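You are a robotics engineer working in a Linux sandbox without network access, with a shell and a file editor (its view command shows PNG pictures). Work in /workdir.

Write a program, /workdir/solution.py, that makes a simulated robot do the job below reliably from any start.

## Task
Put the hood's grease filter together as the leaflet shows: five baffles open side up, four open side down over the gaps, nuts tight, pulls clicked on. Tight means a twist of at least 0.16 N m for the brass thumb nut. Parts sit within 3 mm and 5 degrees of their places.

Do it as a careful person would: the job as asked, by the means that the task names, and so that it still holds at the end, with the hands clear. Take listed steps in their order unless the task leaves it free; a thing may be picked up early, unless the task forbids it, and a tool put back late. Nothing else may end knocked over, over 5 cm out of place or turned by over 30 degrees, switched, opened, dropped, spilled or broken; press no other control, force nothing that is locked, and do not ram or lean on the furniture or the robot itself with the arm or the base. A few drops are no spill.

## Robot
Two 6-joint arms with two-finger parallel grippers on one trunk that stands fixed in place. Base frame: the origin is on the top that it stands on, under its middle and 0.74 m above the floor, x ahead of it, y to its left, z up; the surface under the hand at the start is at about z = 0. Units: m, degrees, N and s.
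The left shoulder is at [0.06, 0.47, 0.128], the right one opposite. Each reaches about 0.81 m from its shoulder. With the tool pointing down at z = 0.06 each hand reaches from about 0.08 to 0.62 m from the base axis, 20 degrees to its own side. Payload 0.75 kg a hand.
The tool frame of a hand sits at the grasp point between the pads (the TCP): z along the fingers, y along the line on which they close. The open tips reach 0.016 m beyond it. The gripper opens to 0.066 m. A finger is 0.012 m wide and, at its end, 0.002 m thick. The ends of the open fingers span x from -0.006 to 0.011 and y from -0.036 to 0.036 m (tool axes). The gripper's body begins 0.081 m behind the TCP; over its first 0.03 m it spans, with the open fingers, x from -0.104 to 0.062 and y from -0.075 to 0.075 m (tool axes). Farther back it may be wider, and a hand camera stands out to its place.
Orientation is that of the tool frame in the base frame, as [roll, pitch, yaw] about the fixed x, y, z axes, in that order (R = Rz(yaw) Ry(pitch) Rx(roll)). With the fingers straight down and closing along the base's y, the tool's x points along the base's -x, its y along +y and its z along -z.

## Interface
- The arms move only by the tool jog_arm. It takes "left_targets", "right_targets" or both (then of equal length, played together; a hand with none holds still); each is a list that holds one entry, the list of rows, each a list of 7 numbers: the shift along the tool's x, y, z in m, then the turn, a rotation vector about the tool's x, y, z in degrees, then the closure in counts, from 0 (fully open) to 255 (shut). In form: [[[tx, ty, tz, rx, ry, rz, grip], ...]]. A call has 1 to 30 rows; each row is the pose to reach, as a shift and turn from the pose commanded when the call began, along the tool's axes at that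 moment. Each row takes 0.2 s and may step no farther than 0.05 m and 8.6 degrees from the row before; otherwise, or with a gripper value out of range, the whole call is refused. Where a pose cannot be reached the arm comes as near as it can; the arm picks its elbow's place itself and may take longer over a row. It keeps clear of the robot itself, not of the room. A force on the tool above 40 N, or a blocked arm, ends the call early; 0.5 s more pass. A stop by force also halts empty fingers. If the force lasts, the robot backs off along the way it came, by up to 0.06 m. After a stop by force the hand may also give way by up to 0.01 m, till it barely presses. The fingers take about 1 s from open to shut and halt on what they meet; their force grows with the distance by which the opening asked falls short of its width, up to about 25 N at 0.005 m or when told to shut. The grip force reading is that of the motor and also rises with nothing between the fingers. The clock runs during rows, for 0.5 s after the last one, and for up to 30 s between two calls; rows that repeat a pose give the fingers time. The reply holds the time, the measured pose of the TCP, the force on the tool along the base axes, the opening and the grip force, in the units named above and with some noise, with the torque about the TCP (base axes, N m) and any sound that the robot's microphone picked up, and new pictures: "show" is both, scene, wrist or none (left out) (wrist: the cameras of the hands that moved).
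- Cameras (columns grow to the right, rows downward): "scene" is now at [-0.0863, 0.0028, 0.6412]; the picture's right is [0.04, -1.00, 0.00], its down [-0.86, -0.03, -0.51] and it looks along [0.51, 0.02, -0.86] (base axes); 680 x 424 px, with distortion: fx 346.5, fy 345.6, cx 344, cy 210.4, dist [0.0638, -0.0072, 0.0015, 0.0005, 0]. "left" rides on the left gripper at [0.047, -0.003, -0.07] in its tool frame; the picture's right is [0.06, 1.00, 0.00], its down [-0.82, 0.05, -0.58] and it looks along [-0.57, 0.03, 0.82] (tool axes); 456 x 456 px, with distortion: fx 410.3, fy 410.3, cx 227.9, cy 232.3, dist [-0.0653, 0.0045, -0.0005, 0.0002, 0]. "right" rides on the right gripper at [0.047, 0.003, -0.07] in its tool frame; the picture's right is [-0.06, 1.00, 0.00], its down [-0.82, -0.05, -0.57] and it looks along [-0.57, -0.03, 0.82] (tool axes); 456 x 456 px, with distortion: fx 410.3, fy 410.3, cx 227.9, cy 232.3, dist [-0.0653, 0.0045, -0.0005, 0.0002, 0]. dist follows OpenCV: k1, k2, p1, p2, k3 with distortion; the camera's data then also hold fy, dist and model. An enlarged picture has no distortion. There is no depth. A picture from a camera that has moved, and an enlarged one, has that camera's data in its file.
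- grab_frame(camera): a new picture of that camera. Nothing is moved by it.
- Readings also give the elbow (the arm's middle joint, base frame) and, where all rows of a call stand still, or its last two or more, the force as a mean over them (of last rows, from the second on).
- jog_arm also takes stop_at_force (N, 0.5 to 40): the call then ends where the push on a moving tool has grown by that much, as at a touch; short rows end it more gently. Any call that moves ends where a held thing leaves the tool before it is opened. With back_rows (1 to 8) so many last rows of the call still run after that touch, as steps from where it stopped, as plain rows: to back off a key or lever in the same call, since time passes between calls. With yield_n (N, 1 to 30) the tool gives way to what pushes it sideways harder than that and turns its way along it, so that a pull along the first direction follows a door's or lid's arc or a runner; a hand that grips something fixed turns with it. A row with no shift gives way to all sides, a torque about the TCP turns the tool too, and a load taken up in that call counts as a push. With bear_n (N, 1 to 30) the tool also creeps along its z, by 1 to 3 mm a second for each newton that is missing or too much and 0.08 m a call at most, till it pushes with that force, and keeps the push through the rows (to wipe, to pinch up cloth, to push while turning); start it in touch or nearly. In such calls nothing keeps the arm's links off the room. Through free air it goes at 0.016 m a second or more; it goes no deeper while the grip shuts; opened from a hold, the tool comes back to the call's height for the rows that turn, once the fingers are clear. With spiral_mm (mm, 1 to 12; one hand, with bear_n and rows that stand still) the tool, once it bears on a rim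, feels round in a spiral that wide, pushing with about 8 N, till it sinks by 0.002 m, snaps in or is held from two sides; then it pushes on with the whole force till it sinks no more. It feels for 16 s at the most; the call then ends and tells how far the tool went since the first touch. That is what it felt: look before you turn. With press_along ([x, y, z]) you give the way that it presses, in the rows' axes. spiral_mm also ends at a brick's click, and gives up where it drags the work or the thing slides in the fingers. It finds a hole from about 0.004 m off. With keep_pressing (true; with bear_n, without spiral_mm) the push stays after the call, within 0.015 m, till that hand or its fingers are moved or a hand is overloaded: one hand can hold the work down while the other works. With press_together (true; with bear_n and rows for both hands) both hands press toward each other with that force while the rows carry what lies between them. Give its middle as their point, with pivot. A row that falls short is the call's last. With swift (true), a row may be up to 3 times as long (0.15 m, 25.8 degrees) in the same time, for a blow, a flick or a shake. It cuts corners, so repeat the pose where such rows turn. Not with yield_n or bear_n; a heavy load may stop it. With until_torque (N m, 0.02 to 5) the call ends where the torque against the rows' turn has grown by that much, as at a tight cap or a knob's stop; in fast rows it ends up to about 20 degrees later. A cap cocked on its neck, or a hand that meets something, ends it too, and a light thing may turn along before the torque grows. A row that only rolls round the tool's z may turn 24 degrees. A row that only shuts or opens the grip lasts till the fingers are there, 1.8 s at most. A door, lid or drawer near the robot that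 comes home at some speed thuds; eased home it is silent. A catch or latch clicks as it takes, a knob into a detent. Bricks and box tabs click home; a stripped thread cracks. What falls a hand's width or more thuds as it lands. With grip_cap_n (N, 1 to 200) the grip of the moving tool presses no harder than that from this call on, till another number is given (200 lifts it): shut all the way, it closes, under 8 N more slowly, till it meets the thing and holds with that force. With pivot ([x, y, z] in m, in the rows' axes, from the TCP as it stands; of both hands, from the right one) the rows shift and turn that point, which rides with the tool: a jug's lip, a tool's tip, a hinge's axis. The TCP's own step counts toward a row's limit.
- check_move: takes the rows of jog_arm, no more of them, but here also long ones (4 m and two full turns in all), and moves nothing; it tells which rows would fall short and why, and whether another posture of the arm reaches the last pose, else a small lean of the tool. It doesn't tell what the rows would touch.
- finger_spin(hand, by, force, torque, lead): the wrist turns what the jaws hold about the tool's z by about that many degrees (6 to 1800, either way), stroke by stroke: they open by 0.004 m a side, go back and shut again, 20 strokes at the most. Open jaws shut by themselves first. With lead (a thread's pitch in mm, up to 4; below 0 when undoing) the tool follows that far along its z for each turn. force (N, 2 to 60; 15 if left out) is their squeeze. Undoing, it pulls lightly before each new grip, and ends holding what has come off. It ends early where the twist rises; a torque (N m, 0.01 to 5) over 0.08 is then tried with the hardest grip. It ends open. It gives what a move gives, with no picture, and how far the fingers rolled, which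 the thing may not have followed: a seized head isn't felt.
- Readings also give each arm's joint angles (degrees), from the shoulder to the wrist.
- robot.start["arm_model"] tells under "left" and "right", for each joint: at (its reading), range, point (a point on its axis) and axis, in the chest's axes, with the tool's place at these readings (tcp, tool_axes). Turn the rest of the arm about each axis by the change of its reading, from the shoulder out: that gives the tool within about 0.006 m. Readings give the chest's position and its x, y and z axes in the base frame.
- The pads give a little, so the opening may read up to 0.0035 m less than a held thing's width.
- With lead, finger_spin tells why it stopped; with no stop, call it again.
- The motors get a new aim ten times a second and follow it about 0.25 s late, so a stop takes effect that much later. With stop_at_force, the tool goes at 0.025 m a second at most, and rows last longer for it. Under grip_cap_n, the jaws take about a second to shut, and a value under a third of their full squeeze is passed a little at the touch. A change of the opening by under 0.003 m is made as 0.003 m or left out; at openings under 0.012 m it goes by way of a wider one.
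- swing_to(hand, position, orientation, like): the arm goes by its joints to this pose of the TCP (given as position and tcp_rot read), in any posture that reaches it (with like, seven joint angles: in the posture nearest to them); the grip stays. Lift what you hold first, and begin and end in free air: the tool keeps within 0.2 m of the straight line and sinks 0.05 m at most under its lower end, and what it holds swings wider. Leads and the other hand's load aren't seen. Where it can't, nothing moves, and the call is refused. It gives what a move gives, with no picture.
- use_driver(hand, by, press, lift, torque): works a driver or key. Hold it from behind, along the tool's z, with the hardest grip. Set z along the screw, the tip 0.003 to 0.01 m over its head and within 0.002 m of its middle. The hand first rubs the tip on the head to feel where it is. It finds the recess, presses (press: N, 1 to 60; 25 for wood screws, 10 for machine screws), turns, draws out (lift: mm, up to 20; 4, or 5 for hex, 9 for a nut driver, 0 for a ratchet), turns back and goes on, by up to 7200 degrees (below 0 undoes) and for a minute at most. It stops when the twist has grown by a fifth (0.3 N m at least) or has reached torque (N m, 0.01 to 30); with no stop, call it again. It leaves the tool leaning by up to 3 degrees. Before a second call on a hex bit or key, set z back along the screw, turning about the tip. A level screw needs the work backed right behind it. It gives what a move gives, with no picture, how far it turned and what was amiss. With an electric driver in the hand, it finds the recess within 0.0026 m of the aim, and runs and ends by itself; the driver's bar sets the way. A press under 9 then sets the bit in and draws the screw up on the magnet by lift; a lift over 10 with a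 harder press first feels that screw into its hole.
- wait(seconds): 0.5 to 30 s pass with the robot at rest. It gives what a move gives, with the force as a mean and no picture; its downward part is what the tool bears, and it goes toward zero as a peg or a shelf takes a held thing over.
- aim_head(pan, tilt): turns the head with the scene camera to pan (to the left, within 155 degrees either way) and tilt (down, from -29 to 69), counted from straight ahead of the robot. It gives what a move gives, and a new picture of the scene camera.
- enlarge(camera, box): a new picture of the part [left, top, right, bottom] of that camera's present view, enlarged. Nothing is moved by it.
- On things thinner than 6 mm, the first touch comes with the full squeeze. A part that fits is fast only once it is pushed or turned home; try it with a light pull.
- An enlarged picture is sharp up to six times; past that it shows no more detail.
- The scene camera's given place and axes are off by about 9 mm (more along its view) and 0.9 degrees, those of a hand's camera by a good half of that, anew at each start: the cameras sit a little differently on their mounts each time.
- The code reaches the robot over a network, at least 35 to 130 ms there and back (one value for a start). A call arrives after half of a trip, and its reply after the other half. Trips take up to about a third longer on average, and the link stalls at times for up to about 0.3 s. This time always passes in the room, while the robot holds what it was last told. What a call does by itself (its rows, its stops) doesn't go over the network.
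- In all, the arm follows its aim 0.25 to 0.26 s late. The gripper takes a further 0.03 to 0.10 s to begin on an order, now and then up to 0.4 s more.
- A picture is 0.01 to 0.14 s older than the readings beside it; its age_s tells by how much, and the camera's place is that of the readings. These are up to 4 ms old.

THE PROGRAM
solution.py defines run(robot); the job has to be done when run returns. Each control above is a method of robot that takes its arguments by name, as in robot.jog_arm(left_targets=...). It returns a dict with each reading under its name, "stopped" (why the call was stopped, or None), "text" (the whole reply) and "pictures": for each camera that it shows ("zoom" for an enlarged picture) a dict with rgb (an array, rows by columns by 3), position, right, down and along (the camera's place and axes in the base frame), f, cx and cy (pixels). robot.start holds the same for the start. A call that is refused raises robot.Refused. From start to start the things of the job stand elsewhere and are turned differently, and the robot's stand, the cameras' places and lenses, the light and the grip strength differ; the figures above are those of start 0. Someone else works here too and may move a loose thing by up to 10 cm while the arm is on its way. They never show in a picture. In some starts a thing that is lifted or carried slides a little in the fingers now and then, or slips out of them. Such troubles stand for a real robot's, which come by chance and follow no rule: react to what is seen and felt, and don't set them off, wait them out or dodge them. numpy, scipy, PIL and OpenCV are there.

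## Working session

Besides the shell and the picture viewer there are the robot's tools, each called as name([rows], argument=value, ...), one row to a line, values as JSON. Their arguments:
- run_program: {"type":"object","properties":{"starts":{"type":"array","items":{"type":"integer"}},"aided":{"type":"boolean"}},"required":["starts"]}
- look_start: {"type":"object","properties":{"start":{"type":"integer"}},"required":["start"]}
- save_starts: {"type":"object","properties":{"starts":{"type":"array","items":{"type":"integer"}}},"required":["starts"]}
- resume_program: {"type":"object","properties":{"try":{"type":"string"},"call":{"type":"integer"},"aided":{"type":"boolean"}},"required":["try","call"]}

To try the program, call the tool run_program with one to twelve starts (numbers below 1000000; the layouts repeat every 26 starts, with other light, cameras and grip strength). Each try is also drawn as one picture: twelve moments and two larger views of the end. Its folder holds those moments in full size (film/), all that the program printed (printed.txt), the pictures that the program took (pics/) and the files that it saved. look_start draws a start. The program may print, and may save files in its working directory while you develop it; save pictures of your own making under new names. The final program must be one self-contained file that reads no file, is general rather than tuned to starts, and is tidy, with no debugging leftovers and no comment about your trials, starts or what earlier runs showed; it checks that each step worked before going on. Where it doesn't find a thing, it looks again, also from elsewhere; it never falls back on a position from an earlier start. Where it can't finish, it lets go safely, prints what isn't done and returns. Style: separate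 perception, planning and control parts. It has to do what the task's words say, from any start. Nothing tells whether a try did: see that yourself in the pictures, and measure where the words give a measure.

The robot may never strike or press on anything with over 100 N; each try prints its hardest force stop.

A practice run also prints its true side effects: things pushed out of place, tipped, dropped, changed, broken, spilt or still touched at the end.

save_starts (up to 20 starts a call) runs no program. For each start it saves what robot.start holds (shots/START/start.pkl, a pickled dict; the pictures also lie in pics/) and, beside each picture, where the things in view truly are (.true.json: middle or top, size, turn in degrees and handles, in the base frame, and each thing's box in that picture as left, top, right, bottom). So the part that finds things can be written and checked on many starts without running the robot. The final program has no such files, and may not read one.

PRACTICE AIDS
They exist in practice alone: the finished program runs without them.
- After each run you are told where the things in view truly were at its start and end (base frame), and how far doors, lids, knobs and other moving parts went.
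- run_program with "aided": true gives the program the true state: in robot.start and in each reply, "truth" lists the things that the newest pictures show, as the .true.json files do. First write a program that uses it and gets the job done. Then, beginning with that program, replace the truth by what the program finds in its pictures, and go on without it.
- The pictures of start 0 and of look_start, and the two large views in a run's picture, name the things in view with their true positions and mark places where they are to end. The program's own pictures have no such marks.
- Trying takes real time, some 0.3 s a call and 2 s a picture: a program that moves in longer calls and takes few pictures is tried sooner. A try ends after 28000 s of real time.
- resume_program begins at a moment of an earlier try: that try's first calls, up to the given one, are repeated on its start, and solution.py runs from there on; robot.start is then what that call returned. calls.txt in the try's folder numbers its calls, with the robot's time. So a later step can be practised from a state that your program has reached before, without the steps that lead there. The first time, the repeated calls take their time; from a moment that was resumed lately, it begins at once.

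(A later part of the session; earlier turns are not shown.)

```bash
cd /workdir; ls; ls runs | tail -20; tail -30 /tmp/mon.txt; wc -l src/*.py
```

```text
dev
pics
runs
shots
solution.py
src
start0
022_start27
022_start28
022_start30
022_start35
023_start0
023_start27
023_start28
023_start30
024_start0
024_start27
024_start28
024_start30
025_start0
025_start27
025_start28
025_start30
025_start35
025_start36
025_start37
025_start38
20:27:20 308 0.13 1
20:29:20 1141 0.21 17
20:31:20 2564 2.19 17
20:33:20 2475 1.26 17
20:35:20 2465 0.84 17
20:37:20 2453 0.73 17
20:39:20 2456 0.73 17
20:41:20 2463 0.62 17
20:43:20 1927 0.51 14
20:45:20 1907 0.19 13
20:47:20 1912 0.25 13
20:49:20 1921 0.18 13
20:51:20 1419 0.17 11
20:53:20 1397 0.18 9
20:55:20 1398 0.27 9
20:57:20 1145 0.15 7
20:59:20 883 0.06 6
21:01:20 875 0.00 5
21:03:20 879 0.00 5
21:05:20 360 0.00 3
21:07:20 347 0.10 1
   219 src/a_geometry.py
   205 src/b_models.py
   170 src/c_fit.py
   165 src/d_belief.py
   168 src/e_eyes.py
   207 src/f_finder.py
   284 src/g_planner.py
   128 src/h_arm.py
   326 src/i_skills.py
   166 src/j_job.py
  2038 total
```

```bash
cd /workdir; pkill -f mon.txt; ps aux | grep -v grep | grep -E "sleep|mon" ; cat src/a_geometry.py src/b_models.py
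```

```text
root       676  0.2  0.0      0     0 ?        I    17:15   0:38 [kdamond.0]
agent     4854  0.0  0.0   7696  3392 ?        S    21:07   0:00 sleep 120
"""Assembles the cooker hood's grease filter with two arms.

The file has five parts: geometry, part models, perception, control and planning.
Lengths are in metres, angles in radians unless a name says otherwise, and a pose is a 4 x 4 matrix.
"""
import copy
import functools
import itertools
import math

import cv2
import numpy as np
from scipy.optimize import linear_sum_assignment
from scipy.spatial import ConvexHull
from scipy.spatial.transform import Rotation

MM = 0.001
DEG = math.pi / 180
X, Y, Z = np.eye(3)
SIDES = ("left", "right")


# ======================================================================================
# Geometry
# ======================================================================================

def rot(vector):
    """Rotation matrix of a rotation vector."""
    return cv2.Rodrigues(np.asarray(vector, float))[0]


def rotvec(matrix):
    return Rotation.from_matrix(matrix[:3, :3]).as_rotvec()


def pose(position=(0, 0, 0), rotation=None):
    result = np.eye(4)
    result[:3, 3] = position
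    if rotation is not None:
        result[:3, :3] = rotation[:3, :3]
    return result


def shift(x=0.0, y=0.0, z=0.0):
    return pose((x, y, z))


def turn(axis, angle):
    return pose(rotation=rot(np.asarray(axis) * angle))


def flat(x, y, z, yaw):
    return pose((x, y, z), rot(Z * yaw))


def inv(t):
    return pose(-t[:3, :3].T @ t[:3, 3], t[:3, :3].T)


def nudge(six):
    """The small pose given by a shift and a rotation vector."""
    return pose(six[:3], rot(six[3:6]))


def offset(t):
    """Shift and rotation vector of a pose."""
    return np.r_[t[:3, 3], rotvec(t)]


def moved(t, six):
    """The pose shifted and turned about its own origin, along the world's axes."""
    return pose(t[:3, 3] + six[:3], rot(six[3:6]) @ t[:3, :3])


def gap(start, end):
    """What `moved` needs to get from one pose to the other."""
    return np.r_[end[:3, 3] - start[:3, 3], rotvec(end[:3, :3] @ start[:3, :3].T)]


def between(start, end, share):
    return moved(start, gap(start, end) * share)


def about(point, t):
    """The same motion, with its turn made about a point."""
    return pose(point) @ t @ pose(-np.asarray(point))


def carry(t, points):
    """Points moved by a pose, or by each of a stack of poses."""
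    return np.asarray(points, float) @ np.swapaxes(t[..., :3, :3], -1, -2) + t[..., None, :3, 3]


def norm(vector):
    return float(np.linalg.norm(vector))


def unit(vector):
    return np.asarray(vector, float) / norm(vector)


def wrap(angle, period=2 * math.pi):
    return (angle + period / 2) % period - period / 2


def heading(t):
    """Direction of a pose's x axis, seen from above."""
    return math.atan2(t[1, 0], t[0, 0])


def spread(shift_mm, turn_deg):
    """Six standard deviations; each argument is one number or three."""
    return np.r_[np.ones(3) * shift_mm * MM, np.ones(3) * turn_deg * DEG]


def box(x, y, z):
    return np.array(list(itertools.product(x, y, z)), float)


def lathe(profile, x=0.0, y=0.0, sides=24):
    """Corners of an upright round body with the given (radius, height) rings."""
    angles = np.arange(sides) * 2 * math.pi / sides
    return np.array([[x + r * math.cos(a), y + r * math.sin(a), z] for r, z in profile for a in angles])


class Shape:
    """A union of convex solids (given by their corners, in mm), with points sampled along its edges."""

    def __init__(self, solids, holes=(), step=2.0):
        hulls = [ConvexHull(np.asarray(corners) * MM) for corners in solids]
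        faces = [np.unique(hull.equations.round(7), axis=0) for hull in hulls]
        self.solids = [(planes, hull.points[hull.vertices]) for planes, hull in zip(faces, hulls)]
        self.corners = np.vstack([corners for _, corners in self.solids])
        self.triangles = np.vstack([hull.points[hull.simplices] for hull in hulls])
        self.planes = np.vstack(faces)
        self.first_plane = np.cumsum([0] + [len(f) for f in faces[:-1]])
        edges = [edge for hull in hulls for edge in self._hull_edges(hull, step * MM)]
        edges += [self._hole_edge(*hole) for hole in holes]
        points, tangents, side_a, side_b, kind = (np.concatenate(column) for column in zip(*edges))
        edge = np.concatenate([np.full(len(e[0]), i) for i, e in enumerate(edges)])
        keep = (kind == self.RIM) | self._on_outline(points, tangents, kind)
        self.points, self.tangents, self.kind, self.edge = points[keep], tangents[keep], kind[keep], edge[keep]
        self.side_a, self.side_b = side_a[keep], side_b[keep]

    CREASE, ROUND, RIM = 0, 1, 2

    def _hull_edges(self, hull, step):
        for i, (triangle, neighbours) in enumerate(zip(hull.simplices, hull.neighbors)):
            for k, j in enumerate(neighbours):
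                a, b = hull.equations[i, :3], hull.equations[j, :3]
                if j < i or a @ b > 0.9999:
                    continue
                start, end = hull.points[np.delete(triangle, k)]
                count = max(1, round(norm(end - start) / step))
                points = start + np.outer((np.arange(count) + 0.5) / count, end - start)
                kind = self.ROUND if a @ b > math.cos(32 * DEG) else self.CREASE
                yield (points, *(np.tile(v, (count, 1)) for v in (unit(end - start), a, b)), np.full(count, kind))

    def _hole_edge(self, x, y, z, radius, facing):
        angles = np.arange(16) * math.pi / 8
        tangents = np.c_[-np.sin(angles), np.cos(angles), np.zeros(16)]
        normals = np.tile(Z * facing, (16, 1))
        return lathe([(radius, z)], x, y, 16) * MM, tangents, normals, normals, np.full(16, self.RIM)

    def _on_outline(self, points, tangents, kind):
        """False where an edge of one solid is buried in the union or lies in one of its faces."""
        u = np.cross(tangents, unit([0.31, 0.57, 0.76]))
        u /= np.linalg.norm(u, axis=1, keepdims=True)
        v = np.cross(tangents, u)
        angles = np.arange(12) * math.pi / 6 + 0.05
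        filled = sum((self.distance(points + 0.1 * MM * (u * math.cos(a) + v * math.sin(a))) < 0).astype(int)
                     for a in angles)
        return np.where(kind == self.ROUND, filled <= 6, (filled != 6) & (filled < 12))

    def joined(self, pieces):
        """The edges and faces of this shape together with those of other (shape, pose) pieces."""
        whole = copy.copy(self)
        for shape, place in pieces:
            rotation, normals = place[:3, :3].T, shape.planes[:, :3] @ place[:3, :3].T
            added = dict(points=carry(place, shape.points), tangents=shape.tangents @ rotation,
                         side_a=shape.side_a @ rotation, side_b=shape.side_b @ rotation,
                         kind=shape.kind, edge=shape.edge + whole.edge.max() + 1,
                         planes=np.c_[normals, shape.planes[:, 3] - normals @ place[:3, 3]],
                         first_plane=shape.first_plane + len(whole.planes))
            for name, values in added.items():
                setattr(whole, name, np.concatenate([getattr(whole, name), values]))
        return whole

    @functools.cache
    def skin(self, step):
        """The corners, and points all over the surface about a step apart."""
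        points = []
        for a, b, c in self.triangles:
            shares = np.linspace(0, 1, math.ceil(2 * max(norm(b - a), norm(c - a), norm(c - b)) / step) + 1)
            u, v = (grid.reshape(-1, 1) for grid in np.meshgrid(shares, shares))
            points.append(a + u * (b - a) + u * v * (c - b))
        points = np.vstack(points)
        return np.vstack([self.corners, points[np.unique(points // step, axis=0, return_index=True)[1]]])

    def distance(self, points):
        """A lower bound of the distance from the surface; negative inside."""
        heights = points @ self.planes[:, :3].T + self.planes[:, 3]
        return np.maximum.reduceat(heights, self.first_plane, axis=1).min(axis=1)

    def hides(self, eye, points, margin=-0.12 * MM):
        """Whether the shape, grown by the margin, lies between the eye and each point."""
        at_eye = self.planes[:, :3] @ eye + self.planes[:, 3] - margin
        slope = (points - eye) @ self.planes[:, :3].T
        slope[np.abs(slope) < 1e-12] = 1e-12
        crossing = -at_eye / slope
        enter = np.maximum.reduceat(np.where(slope < 0, crossing, 0.0), self.first_plane, axis=1)
        leave = np.minimum.reduceat(np.where(slope > 0, crossing, 1.0), self.first_plane, axis=1)
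        return (np.maximum(enter, 0.0) < np.minimum(leave, 1.0)).any(axis=1)

    def facing(self, eye):
        """Indices of the edge points that can show to an eye, before hiding is considered."""
        towards = eye - self.points
        a, b = (towards * self.side_a).sum(axis=1) > 0, (towards * self.side_b).sum(axis=1) > 0
        return np.flatnonzero(np.where(self.kind == self.ROUND, a != b, a | b))
# ======================================================================================
# Models of the parts and of the robot
# ======================================================================================

def frame_solids():
    """The frame, with its origin on the table under its middle and x along the baffles."""
    for s in (1, -1):
        yield box((s * 106.7, s * 136), (-144, 144), (0, 28))
        yield box((-106.7, 106.7), (s * 126.2, s * 144), (0, 28))
        yield box((s * 89, s * 106.7), (-126.2, 126.2), (0, 4))
        yield lathe([(3, 28), (3, 38)], 0, s * 135, 16)
        for y in (-100, 100):
            yield lathe([(3, 28), (3, 49)], s * 121, y, 16)
        for k in range(-4, 5):
            y, foot = 24 * k, 21.7 if k % 2 else 4
            yield np.vstack([box((s * 99, s * 106.7), (y - 2.75, y + 2.75), (foot, 25)),
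                             box((s * 100.5, s * 106.7), (y - 1.2, y + 1.2), (28.1,))])
            if k % 2:
                yield box((s * 91, s * 106.7), (y - 5.8, y + 5.8), (4, foot))


def baffle_solids():
    """A baffle with its open side up: two walls and a web with a notch in each end."""
    yield box((-97.3, 97.3), (-3.3, 3.3), (-7, -6.5))
    for s in (1, -1):
        yield box((-105, 105), (s * 15.5, s * 16), (-7, 7))
        yield box((-105, 105), (s * 3.3, s * 15.5), (-7, -6.5))


FRAME = Shape(frame_solids())
BAFFLE = Shape(baffle_solids())
BAR = Shape([box((-144, 144), (-18, 18), (-3, 3))],
            holes=[(x, 0, 3 * face, 3.35, face) for x in (-100, 100) for face in (1, -1)])
NUT = Shape([lathe([(12.9, -3.2), (12.9, 5.5), (11.9, 6.5)]), lathe([(8, -6.5), (8, -3.2)])],
            holes=[(0, 0, 6.5, 3.3, 1), (0, 0, -6.5, 3.3, -1)])
PULL = Shape([lathe([(12.3, 1), (12.3, 9.5), (10, 12.3), (7, 13.6), (3, 14)]), lathe([(5.7, -3), (5.7, 1)]),
              lathe([(7.8, -14), (7.8, -8), (5.7, -3)])])
LEAFLET = Shape([[(x, y, z) for y in (-210, 210) for x, z in ((0, 0), (102, 279), (104, 0))]], step=6)
BACKDROP = Shape([[(x, y, z) for y in (-222, 222) for x, z in ((-10, 0), (95, 290), (170, 290), (170, 0))],
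                  box((165, 400), (-900, 900), (0, 900))], step=300)
MAT = Shape([box((-152, 152), (-149, 149), (0, 9))], step=4)
BAR_RESTS = Shape([box((x - 7, x + 7), (-23, 23), (-12, -3)) for x in (-60, 60)], step=50)

GRIPPER = Shape([box((-32, 32), (-75, 75), (-115, -81)), box((-126, -32), (-25, 25), (-150, -81)),
                 box((32, 62), (-15, 15), (-110, -58)), box((-35, 35), (-35, 35), (-235, -115))], step=12)
LINK = Shape([box((-32, 32), (-28, 28), (0, 300))], step=30)
ARM_BASE = Shape([lathe([(115, 0), (115, 22)], sides=12), lathe([(75, 0), (75, 170)], sides=12),
                  box((-205, 0), (-70, 70), (0, 70))], step=100)
HEAD_POLE = Shape([lathe([(55, 0), (55, 700)], sides=12)], step=300)
FINGER_TIP = 16 * MM
FINGER_MIDDLE = 4 * MM
PINCH = np.array([FINGER_MIDDLE, 0, FINGER_TIP - 4 * MM])
FULL_OPENING = 66 * MM


@functools.cache
def fingers(opening_mm):
    sections = ((16, (-1.3, 9.2), (0, 1.5)), (-50, (-25.5, 25), (6.8, 25)), (-81, (-25.5, 28), (10, 34)))
    return Shape([[(x, s * (opening_mm / 2 + y), z) for z, xs, ys in sections for x in xs for y in ys]
                  for s in (1, -1)], step=8)


@functools.cache
def finger_faces(opening_mm):
    """The outlines of the fingers' inner faces, which the hand's own camera sees."""
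    corners = ((-1.3, -0.1, 16), (9.2, -0.1, 16), (20.3, 7, -50), (-25.5, 6.7, -50))
    return Shape([[(x, s * (opening_mm / 2 + y), z) for x, y, z in corners] for s in (1, -1)])


@functools.cache
def hand_probes(opening_mm):
    """Points all over the fingers and the gripper; those near the fingertips lie closer together."""
    fine = fingers(opening_mm).skin(4 * MM)
    return np.vstack([fine[fine[:, 2] > -28 * MM], fingers(opening_mm).skin(20 * MM), GRIPPER.skin(25 * MM)])


class Kind:
    """A sort of thing: its shape, the turns that leave it unchanged, how it can lie, and how it can be held.

    A grip is the tool's pose in the part's axes; the fingers close along the part's y, over `width`.
    `ends` are the points by which a misfit is measured, and `outlines` the rectangles that it shows from above.
    """

    def __init__(self, name, count, shape, symmetries, rests, ends, outlines=(), width=0.0, mass=0.0, grips=()):
        self.name, self.count, self.shape, self.width, self.mass = name, count, shape, width * MM, mass
        self.symmetries, self.rests, self.grips = np.array(symmetries), rests, np.array(grips)
        self.ends, self.outlines = np.array(ends) * MM, np.array(outlines) * MM
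        self.is_round = not outlines

    def resting(self, rest, x, y, level, yaw=0.0):
        """The pose in which it lies in this way on a level surface."""
        return flat(x, y, level - carry(rest, self.shape.corners)[:, 2].min(), yaw) @ rest


def grip_at(x, z, depth, approach_deg):
    """The grip whose fingertips reach `depth` beyond a point of the part (mm), coming from that far off its z."""
    return (shift(x * MM, 0, z * MM) @ turn(Y, math.pi + approach_deg * DEG)
            @ shift(-FINGER_MIDDLE, 0, depth * MM - FINGER_TIP))


def both_ends(x):
    return [(-x, 0, 0), (x, 0, 0)]


UPRIGHT, INVERTED = np.eye(4), turn(X, math.pi)
SPINS = [turn(Z, k * 15 * DEG) for k in range(24)]
HALF_TURNS = SPINS[::12]
LEANS, ALL_ROUND = range(-30, 31, 10), np.arange(-180, 180, 7.5)

FRAMES = Kind("frame", 1, FRAME, [UPRIGHT], [UPRIGHT], both_ends(121), [(272, 288), (213.4, 252.4)], width=36.5,
              grips=[flat(-117.7 * MM, 0, 0, yaw * DEG) @ grip_at(0, 23, 4, lean) for yaw in (90, -90) for lean in LEANS])
MATS = Kind("mat", 2, MAT, HALF_TURNS, [UPRIGHT], both_ends(150), [(304, 298)])
LEAFLETS = Kind("leaflet", 1, LEAFLET, [UPRIGHT], [UPRIGHT], both_ends(50), [(104, 420)])
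BAFFLES = Kind("baffle", 9, BAFFLE, HALF_TURNS, [UPRIGHT, INVERTED], both_ends(105), [(210, 32)], width=32, mass=0.05,
               grips=[grip_at(x, 0, 4, side + lean) for side in (0, 180) for x in range(-75, 76, 15) for lean in LEANS])
BARS = Kind("clamp bar", 2, BAR, HALF_TURNS + [s @ INVERTED for s in HALF_TURNS], [UPRIGHT], both_ends(100),
            [(288, 36)], width=36, mass=0.15, grips=[grip_at(x, 0, 2.5, lean) for x in range(-45, 46, 15) for lean in LEANS])
NUTS = Kind("thumb nut", 4, NUT, SPINS, [UPRIGHT, INVERTED] + [s @ turn(Y, 55 * DEG) for s in SPINS[::3]],
            [(0, 0, -6.5)], width=25, mass=0.03, grips=[grip_at(0, 0.5, 3, approach) for approach in ALL_ROUND])
PULLS = Kind("pull", 2, PULL, SPINS, [UPRIGHT, INVERTED] + [s @ turn(Y, 90 * DEG) for s in SPINS[::3]],
             [(0, 0, -14)], width=24, mass=0.01, grips=[grip_at(0, 5, 5, approach) for approach in ALL_ROUND])
KINDS = (FRAMES, LEAFLETS, BARS, MATS, BAFFLES, NUTS, PULLS)


class Seat:
    """A part's place in the frame.

    Merely laid on, the part rests `proud` above it. From `entry` above that, it may meet the frame on its way down.
    If it stays more than `caught` too high, it has come to rest on something else.
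    """

    def __init__(self, name, kind, place_mm, rotation, entry_mm, caught_mm, proud_mm=0.0):
        self.name, self.kind = name, kind
        self.entry, self.caught, self.proud = entry_mm * MM, caught_mm * MM, proud_mm * MM
        self.place = pose(np.array(place_mm) * MM, rotation)
        self.thing, self.done = None, False

    def above(self, height):
        """The part's pose in the frame's axes, this far above where it rests when laid on."""
        return shift(z=self.proud + height) @ self.place


def leaflet_steps():
    """The seats of each step of the leaflet, in its order."""
    return [[Seat("lower baffle", BAFFLES, (0, y, 11), UPRIGHT, 24, 9) for y in range(-96, 97, 48)],
            [Seat("upper baffle", BAFFLES, (0, y, 17), INVERTED, 19, 3.5) for y in range(-72, 73, 48)],
            [Seat("clamp bar", BARS, (x, 0, 31), turn(Z, 90 * DEG), 21, 3) for x in (-121, 121)],
            [Seat("thumb nut", NUTS, (x, y, 40.5), UPRIGHT, 8.5, 4, 6.5) for x in (-121, 121) for y in (-100, 100)],
            [Seat("pull", PULLS, (0, y, 42), UPRIGHT, 9, 4, 1) for y in (-135, 135)]]


class Linkage:
    """An arm's geometry. Its joints are waist, shoulder, elbow, forearm roll, wrist pitch and wrist roll."""

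    UPPER_ARM, FOREARM, HAND = 0.3059, 0.3, 0.2
    WAIST_INWARD, WAIST_OUTWARD, STRAIGHTEST = 75.5 * DEG, 63.5 * DEG, 16 * DEG

    def __init__(self, shoulder):
        self.shoulder = np.asarray(shoulder, float)
        self.outward = math.copysign(1, shoulder[1])
        waist = sorted([self.outward * self.WAIST_OUTWARD, -self.outward * self.WAIST_INWARD])
        self.lowest = np.r_[waist[0], -88 * DEG, self.STRAIGHTEST, np.radians([-170, 14, -172])]
        self.highest = np.r_[waist[1], np.radians([78, 162, 170, 122, 172])]

    def links(self, joints):
        """Poses of the upper arm at the shoulder, the forearm at the elbow, and the tool."""
        waist, shoulder, elbow, twist, pitch, roll = joints
        upper = rot(Z * waist) @ rot(Y * shoulder)
        fore = upper @ rot(Y * elbow)
        hand = fore @ rot(Z * twist) @ rot(Y * pitch) @ rot(Z * roll)
        middle = self.shoulder + self.UPPER_ARM * upper[:, 2]
        return (pose(self.shoulder, upper), pose(middle, fore),
                pose(middle + self.FOREARM * fore[:, 2] + self.HAND * hand[:, 2], hand))

    def tool(self, joints):
        return self.links(joints)[2]

    def solve(self, tool):
        """Joint angles, elbow up, for a tool pose or a stack of them; the elbow is straight if it is too far."""
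        x, y, z = np.moveaxis(tool[..., :3, 3] - self.HAND * tool[..., :3, 2] - self.shoulder, -1, 0)
        a, b = self.UPPER_ARM, self.FOREARM
        waist = np.arctan2(y, x)
        elbow = np.arccos(np.clip((x * x + y * y + z * z - a * a - b * b) / (2 * a * b), -1, 1))
        shoulder = np.arctan2(np.hypot(x, y), z) - np.arctan2(b * np.sin(elbow), a + b * np.cos(elbow))
        outward = np.stack([np.cos(waist), np.sin(waist), 0 * waist], axis=-1)
        c, s = np.cos(shoulder + elbow)[..., None], np.sin(shoulder + elbow)[..., None]
        m = np.stack([c * outward - s * Z, np.cross(Z, outward), s * outward + c * Z], axis=-2) @ tool[..., :3, :3]
        return np.stack([waist, shoulder, elbow, np.arctan2(m[..., 1, 2], m[..., 0, 2]),
                         np.arccos(np.clip(m[..., 2, 2], -1, 1)), np.arctan2(m[..., 2, 1], -m[..., 2, 0])], axis=-1)

    def leeway(self, joints):
        """How far each joint is from the nearer end of its range."""
        return np.minimum(joints - self.lowest, self.highest - joints)

    def weight_torques(self, joints, load):
        """What the arm's own weight and a load at the fingers (kg) ask of each joint, in N m."""
        upper, fore, tool = self.links(joints)
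        elbow, tip = fore[:3, 3], tool[:3, 3]
        wrist = tip - self.HAND * tool[:3, 2]
        masses = [(0.8, (self.shoulder + elbow) / 2), (0.9, (elbow + wrist) / 2), (0.9, (wrist + tip) / 2), (load, tip)]
        pitch_axis = fore[:3, :3] @ rot(Z * joints[3]) @ Y
        axes = [(self.shoulder, upper[:3, 1], 0), (elbow, upper[:3, 1], 1), (wrist, fore[:3, 2], 2), (wrist, pitch_axis, 2)]
        torques = [sum(9.81 * mass * np.cross(Z, centre - point) @ axis for mass, centre in masses[first:])
                   for point, axis, first in axes]
        return np.r_[0.0, torques, 0.0]
```

```bash
cd /workdir; cat src/c_fit.py src/d_belief.py
```

```text
# ======================================================================================
# Perception: fitting shapes to pictures
# ======================================================================================

def edge_field(log_picture):
    """Edge strength between 0 and 1 at each pixel, as a vector at twice the angle of the edge's normal."""
    smooth = cv2.GaussianBlur(log_picture, (0, 0), 0.9)
    gx, gy = (cv2.Sobel(smooth, cv2.CV_32F, dx, 1 - dx, scale=0.125) for dx in (1, 0))
    xx, yy, xy = (cv2.GaussianBlur((a * b).mean(axis=2), (0, 0), 0.9) for a, b in ((gx, gx), (gy, gy), (gx, gy)))
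    floor = 4 * float(np.median(xx + yy)) + 0.012 ** 2
    return np.dstack([xx - yy, 2 * xy]) / (xx + yy + floor)[..., None]


class View:
    """One picture with its lens and the camera pose that the robot reports for it."""

    def __init__(self, picture):
        self.rgb = np.ascontiguousarray(picture["rgb"])
        self.size = np.array(self.rgb.shape[1::-1])
        self.focal = np.array([picture["f"], picture.get("fy", picture["f"])], float)
        self.centre = np.array([picture["cx"], picture["cy"]], float) - 0.5
        self.lens = np.array(picture.get("dist", np.zeros(5)), float)
        axes = np.c_[picture["right"], picture["down"], picture["along"]]
        self.reported = pose(picture["position"], Rotation.from_matrix(axes).as_matrix())
        self.log = np.log(self.rgb.astype(np.float32) + 20.0)
        self._maps = {}

    def project(self, points):
        """Pixels of points given in the camera's axes."""
        xy = points[:, :2] / np.maximum(points[:, 2:], 1e-3)
        if self.lens.any():
            k1, k2, p1, p2, _ = self.lens
            x, y = np.clip(xy, -2.0, 2.0).T
            r2 = x * x + y * y
            radial = 1 + k1 * r2 + k2 * r2 * r2
            xy = np.c_[x * radial + 2 * p1 * x * y + p2 * (r2 + 2 * x * x),
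                       y * radial + 2 * p2 * x * y + p1 * (r2 + 2 * y * y)]
        return xy * self.focal + self.centre

    def rays(self, pixels):
        """Directions, in the camera's axes, of the given pixels."""
        matrix = np.array([[self.focal[0], 0, self.centre[0]], [0, self.focal[1], self.centre[1]], [0, 0, 1]])
        xy = cv2.undistortPoints(np.asarray(pixels, float).reshape(-1, 1, 2), matrix, self.lens).reshape(-1, 2)
        return np.c_[xy, np.ones(len(xy))]

    def contains(self, pixels, border=3):
        return ((pixels >= border) & (pixels <= self.size - 1 - border)).all(axis=1)

    def edge_map(self, blur):
        if 0 not in self._maps:
            self._maps[0] = edge_field(self.log)
        if blur not in self._maps:
            self._maps[blur] = cv2.GaussianBlur(self._maps[0], (0, 0), blur)
        return self._maps[blur]

    def edge_profiles(self, pixels, normals, reach):
        """Strength of steps and thin lines across each pixel, at half-pixel offsets along its normal."""
        across = np.arange(-reach - 3, reach + 3.1, 0.5)
        along = np.array([-2.0, -1.0, 0.0, 1.0, 2.0])
        grid = (pixels[:, None, None] + across[None, None, :, None] * normals[:, None, None]
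                + along[None, :, None, None] * (normals[:, ::-1] * [-1, 1])[:, None, None])
        grid = grid.reshape(len(pixels), -1, 2).astype(np.float32)
        values = cv2.remap(self.log, grid, None, cv2.INTER_LINEAR, borderMode=cv2.BORDER_REPLICATE)
        values = values.reshape(len(pixels), len(along), -1, 3).mean(axis=1)
        s = np.arange(-3, 3.1, 0.5) / 0.9
        odd, even = s * np.exp(-s * s / 2), (1 - s * s) * np.exp(-s * s / 2)
        even -= even.mean()
        windows = np.lib.stride_tricks.sliding_window_view(values, len(s), axis=1)
        energy = (windows @ odd) ** 2 + 0.8 * (windows @ even) ** 2
        return across[6:-6], np.sqrt(energy.mean(axis=2)) / odd.clip(0).sum()


class Fit:
    """Lays the edges of a shape on a picture.

    `place` gives the shape's pose in the camera's axes from six unknowns of zero mean and unit deviation, and
    `blockers` gives from them the (shape, pose, margin) of whatever may hide it. `support` is the share of the
    edges that were found, `extent` tells how much of the shape was in sight, and `merit` weighs both for
    comparing fits.
    """

    MOST_POINTS, BY_CHANCE = 500, 0.38

    def __init__(self, view, shape, place, blockers):
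        self.view, self.shape, self.place, self.blockers = view, shape, place, blockers
        self.unknowns, self.information = np.zeros(6), np.zeros((6, 6))
        self.support = self.extent = 0.0
        if self._choose() and self._search() and self._choose():
            for reach in (5, 4, 3, 2, 2, 2):
                self._refine(reach)
        self.merit = (self.support - self.BY_CHANCE) * self.extent - 0.7 * float(self.unknowns @ self.unknowns)

    def _choose(self):
        """Picks the edge points that should be visible, and tells whether there are enough."""
        shape, view, in_camera = self.shape, self.view, self.place(self.unknowns)
        eye = inv(in_camera)[:3, 3]
        index = shape.facing(eye)
        points = carry(in_camera, shape.points[index])
        pixels = view.project(points)
        ahead = view.project(points + MM * shape.tangents[index] @ in_camera[:3, :3].T) - pixels
        good = view.contains(pixels) & (points[:, 2] > 0.02)
        good &= np.linalg.norm(ahead, axis=1) > 0.3 * MM * view.focal[0] / np.maximum(points[:, 2], 0.02)
        cells = np.c_[pixels // 5, np.arctan2(ahead[:, 1], ahead[:, 0]) % math.pi // 0.8, shape.edge[index]][good]
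        index = index[good][np.unique(cells, axis=0, return_index=True)[1]]
        index = np.random.default_rng(0).permutation(index)[:3 * self.MOST_POINTS]
        index = index[~shape.hides(eye, shape.points[index])]
        for other, placed, margin in self.blockers(self.unknowns):
            to_other = inv(placed)
            index = index[~other.hides(to_other[:3, 3], carry(to_other @ in_camera, shape.points[index]), margin)]
        self.chosen = index[:self.MOST_POINTS]
        edges = shape.edge[self.chosen]
        self.weight = np.bincount(edges, minlength=1)[edges] ** -0.4
        self.extent = float(self.weight.sum())
        return len(self.chosen) >= 6

    def pixels(self, unknowns, ahead=0.0):
        points = self.shape.points[self.chosen] + ahead * self.shape.tangents[self.chosen]
        return self.view.project(carry(self.place(unknowns), points))

    def _linearise(self):
        """Pixels of the chosen points, their edge normals, and how the pixels move with the unknowns."""
        pixels = self.pixels(self.unknowns)
        along = self.pixels(self.unknowns, 0.1 * MM) - pixels
        normals = along[:, ::-1] * [-1, 1] / (np.linalg.norm(along, axis=1, keepdims=True) + 1e-12)
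        slopes = np.stack([self.pixels(self.unknowns + step) - pixels for step in np.eye(6) * 0.01], axis=2) / 0.01
        return pixels, normals, slopes

    def _search(self, tries=1200):
        """Coarse to fine random search for the place where most edge points meet edges of their direction."""
        random = np.random.default_rng(1)
        pixels, normals, slopes = self._linearise()
        nx, ny = normals.T
        direction = (np.c_[nx * nx - ny * ny, 2 * nx * ny] * self.weight[:, None] / self.extent).astype(np.float32)
        slopes = slopes.reshape(-1, 6)
        gains, modes = np.linalg.eigh(2 * slopes.T @ slopes / len(slopes))
        gains = np.sqrt(gains.clip(1e-9))

        def scores(steps, blur):
            grid = (pixels.ravel() + steps @ slopes.T).astype(np.float32).reshape(len(steps), -1, 2)
            found = cv2.remap(self.view.edge_map(blur), grid, None, cv2.INTER_LINEAR).reshape(len(steps), -1)
            return found @ direction.ravel() * max(1.0, blur / 2) - 0.004 * (steps ** 2).sum(axis=1)

        steps = np.vstack([np.zeros(6), random.normal(size=(2 * tries, 6))])
        for blur in [b for b in (14, 9, 6, 4, 4, 2.5, 2.5) if b < 0.45 * gains.max()] + [1.5, 1.5, 1.0]:
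            best = steps[np.argsort(-scores(steps, blur))[:tries // 20]]
            parents = best[(len(best) * random.random(tries) ** 2).astype(int)]
            scale = np.minimum(0.6, blur / gains) * random.uniform(0.2, 1.1, (tries, 1))
            steps = np.vstack([best, parents + (random.normal(size=parents.shape) * scale) @ modes.T])
        self.unknowns = steps[np.argmax(scores(steps, 1.0))]
        return True

    def _refine(self, reach):
        """One robust least-squares step towards the nearest strong edges."""
        pixels, normals, slopes = self._linearise()
        offsets, strength = self.view.edge_profiles(pixels, normals, reach + 1)
        middle = strength[:, 1:-1]
        peak = (middle >= strength[:, :-2]) & (middle > strength[:, 2:])
        merit = peak * middle / (middle + 0.08) * np.exp(-0.5 * (offsets[1:-1] / (0.7 * reach)) ** 2)
        row, best = np.arange(len(pixels)), merit.argmax(axis=1)
        before, at, after = (strength[row, best + k] for k in range(3))
        misses = offsets[best + 1] + 0.25 * ((before - after) / (before - 2 * at + after - 1e-9)).clip(-1, 1)
        weights = self.weight * peak[row, best] * at ** 2 / (at ** 2 + 0.045 ** 2) * self.view.contains(pixels, 1)
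        self.found = weights * (np.abs(misses) < 1.6) / self.weight
        self.support = float(self.found @ self.weight / self.extent)
        rows, step = np.einsum("ni,nik->nk", normals, slopes), np.zeros(6)
        for _ in range(4):
            robust = weights / (1 + ((misses - rows @ step) / (0.45 * reach)) ** 2) / 1.3 ** 2
            self.information = rows.T @ (rows * robust[:, None])
            step = np.linalg.solve(self.information + np.eye(6), rows.T @ (robust * misses) - self.unknowns)
        self.unknowns = self.unknowns + step
# ======================================================================================
# Perception: what the robot believes about itself and the things
# ======================================================================================

class Belief:
    """A Kalman filter over the small errors of every calibration and pose, kept in blocks of six."""

    def __init__(self):
        self.mean, self.covariance = np.zeros(0), np.zeros((0, 0))

    def add(self, deviations):
        block = np.arange(6) + len(self.mean)
        self.mean, self.covariance = np.pad(self.mean, (0, 6)), np.pad(self.covariance, (0, 6))
        self.loosen(block, deviations)
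        return block

    def loosen(self, block, deviations, axes=np.eye(3)):
        """Adds doubt along and about the given axes."""
        modes = np.kron(np.eye(2), axes) * deviations
        self.covariance[np.ix_(block, block)] += modes @ modes.T

    def fade(self, block, keep, deviations):
        """Keeps a share of what is known of a block and replaces the rest by fresh uncertainty."""
        self.mean[block] *= keep
        self.covariance[block] *= keep
        self.covariance[:, block] *= keep
        self.loosen(block, deviations * math.sqrt(1 - keep ** 2))

    def modes(self, body, other):
        """The six independent changes of the state that make up the doubt about one body's pose in another's axes."""
        index = np.union1d(body.unknowns, other.unknowns)
        back = inv(inv(other.pose()) @ body.pose())
        slopes = np.zeros((6, len(self.mean)))
        for i in index:
            state = self.mean.copy()
            state[i] += 1e-5
            slopes[:, i] = offset(back @ inv(other.pose(state)) @ body.pose(state)) * [1, 1, 1, 0.1, 0.1, 0.1] / 1e-5
        variances, directions = np.linalg.eigh(slopes @ self.covariance @ slopes.T)
        return self.covariance @ slopes.T @ directions / np.sqrt(variances.clip(1e-14))

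    def fit(self, view, camera, body, shape, blockers):
        """Fits a body's shape to a picture, within the present doubt.

        `blockers` gives, for a state, the (shape, pose, margin) of whatever may hide the body.
        """
        modes = self.modes(body, camera)

        def place(unknowns):
            state = self.mean + modes @ unknowns
            return inv(camera.pose(state)) @ body.pose(state)

        def in_the_way(unknowns):
            state = self.mean + modes @ unknowns
            to_camera = inv(camera.pose(state))
            return [(other, to_camera @ placed, margin) for other, placed, margin in blockers(state)]

        fit = Fit(view, shape, place, in_the_way)
        fit.modes = modes
        return fit

    def accept(self, fit):
        self.mean = self.mean + fit.modes @ fit.unknowns
        self.covariance -= fit.modes @ (np.eye(6) - np.linalg.inv(np.eye(6) + fit.information)) @ fit.modes.T


class Body:
    """Something whose pose, on a parent or in the room, is known up to one block of the belief."""

    def __init__(self, belief, parent, nominal, deviations):
        self.belief, self.parent, self.nominal = belief, parent, nominal
        self.block = belief.add(deviations)

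    def put(self, parent, nominal, deviations):
        """Starts afresh from a pose in the parent's axes."""
        self.parent, self.nominal = parent, nominal
        self.belief.fade(self.block, 0.0, deviations)

    def loosen(self, deviations):
        """Adds doubt along and about its own axes."""
        self.belief.loosen(self.block, deviations)

    @property
    def unknowns(self):
        return np.r_[self.block, self.parent.unknowns] if self.parent else self.block

    def local(self, state=None):
        return self.nominal @ nudge((self.belief.mean if state is None else state)[self.block])

    def pose(self, state=None):
        return self.parent.pose(state) @ self.local(state) if self.parent else self.local(state)


class Hand:
    """Where an arm's tool truly is, given what its motors read: the arm's base, its joints' zeros and its
    camera all sit a little off, and some slack changes with the posture."""

    SLACK = np.radians([0.07, 0.08, 0.08, 0.15, 0.15, 0.15])

    def __init__(self, belief, side, start):
        self.belief, self.side = belief, side
        shoulder = np.add(start["chest position"], start["arm_model"][side]["point"][1])
        self.linkage = Linkage(shoulder)
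        self.base = Body(belief, None, pose(shoulder), spread(5, 0.4))
        self.zeros = belief.add(np.radians([1.5, 1.5, 1.5, 3.5, 2.5, 3.5]))
        self.slack = belief.add(self.SLACK)
        self.camera = Body(belief, self, np.eye(4), spread((3, 3, 6), 0.35))
        self.unknowns = np.r_[self.base.block, self.zeros, self.slack]
        self.mounts = []
        self.joints = None
        self.read(start)

    def read(self, reply):
        """Takes over the readings of a reply."""
        angles = Rotation.from_euler("xyz", reply[self.side + "_tcp_rot"], degrees=True)
        self.reading = pose(reply[self.side + "_position"], angles.as_matrix())
        self.opening = reply[self.side + "_gripper_width"]
        self._move_to(self.linkage.solve(self.reading))

    def read_view(self, view):
        """Takes the posture from the pose that came with the hand's picture, which is finer than the reading."""
        self.mounts.append(offset(inv(self.reading) @ view.reported))
        self.camera.nominal = nudge(np.median(self.mounts, axis=0))
        self._move_to(self.linkage.solve(view.reported @ inv(self.camera.nominal)))

    def _move_to(self, joints):
        if self.joints is not None:
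            self.belief.fade(self.slack, math.exp(-norm(joints - self.joints) / (40 * DEG)), self.SLACK)
        self.joints = joints

    def _stand(self, state):
        return self.base.pose(state) @ pose(-self.linkage.shoulder)

    def links(self, joints, state=None):
        """True poses of the upper arm, the forearm and the tool at these readings."""
        state = self.belief.mean if state is None else state
        stand = self._stand(state)
        return [stand @ link for link in self.linkage.links(joints + state[self.zeros] + state[self.slack])]

    def pose(self, state=None):
        return self.links(self.joints, state)[2]

    def solids(self, joints, state=None):
        """The (shape, pose) of the arm's pieces, with the fingers first."""
        upper, fore, tool = self.links(joints, state)
        return [(fingers(round(self.opening / MM)), tool), (GRIPPER, tool), (LINK, fore), (LINK, upper)]

    def joints_for(self, target):
        """The readings at which the tool truly has this pose (or each of a stack), whether or not they are possible."""
        state = self.belief.mean
        joints = self.linkage.solve(inv(self._stand(state)) @ target)
        joints = np.where(joints[..., 2:3] == 0, joints, joints - state[self.zeros] - state[self.slack])
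        return wrap(joints)

    def leeway(self, target):
        """How far each joint stays inside its range at this pose, or at each of a stack."""
        return self.linkage.leeway(self.joints_for(target))

    def leaned(self, target):
        """The pose, leaning about the fingertips towards the shoulder as far as is needed to reach it."""
        if self.joints_for(target)[2] > Linkage.STRAIGHTEST:
            return target
        axis = unit(np.cross(-target[:3, 2], self.linkage.shoulder - target[:3, 3]))
        tips = carry(target, [PINCH])[0]
        poses = np.array([about(tips, turn(axis, angle)) @ target for angle in np.arange(0, 50, 0.25) * DEG])
        return poses[np.argmax(self.joints_for(poses)[:, 2] > Linkage.STRAIGHTEST)]
```

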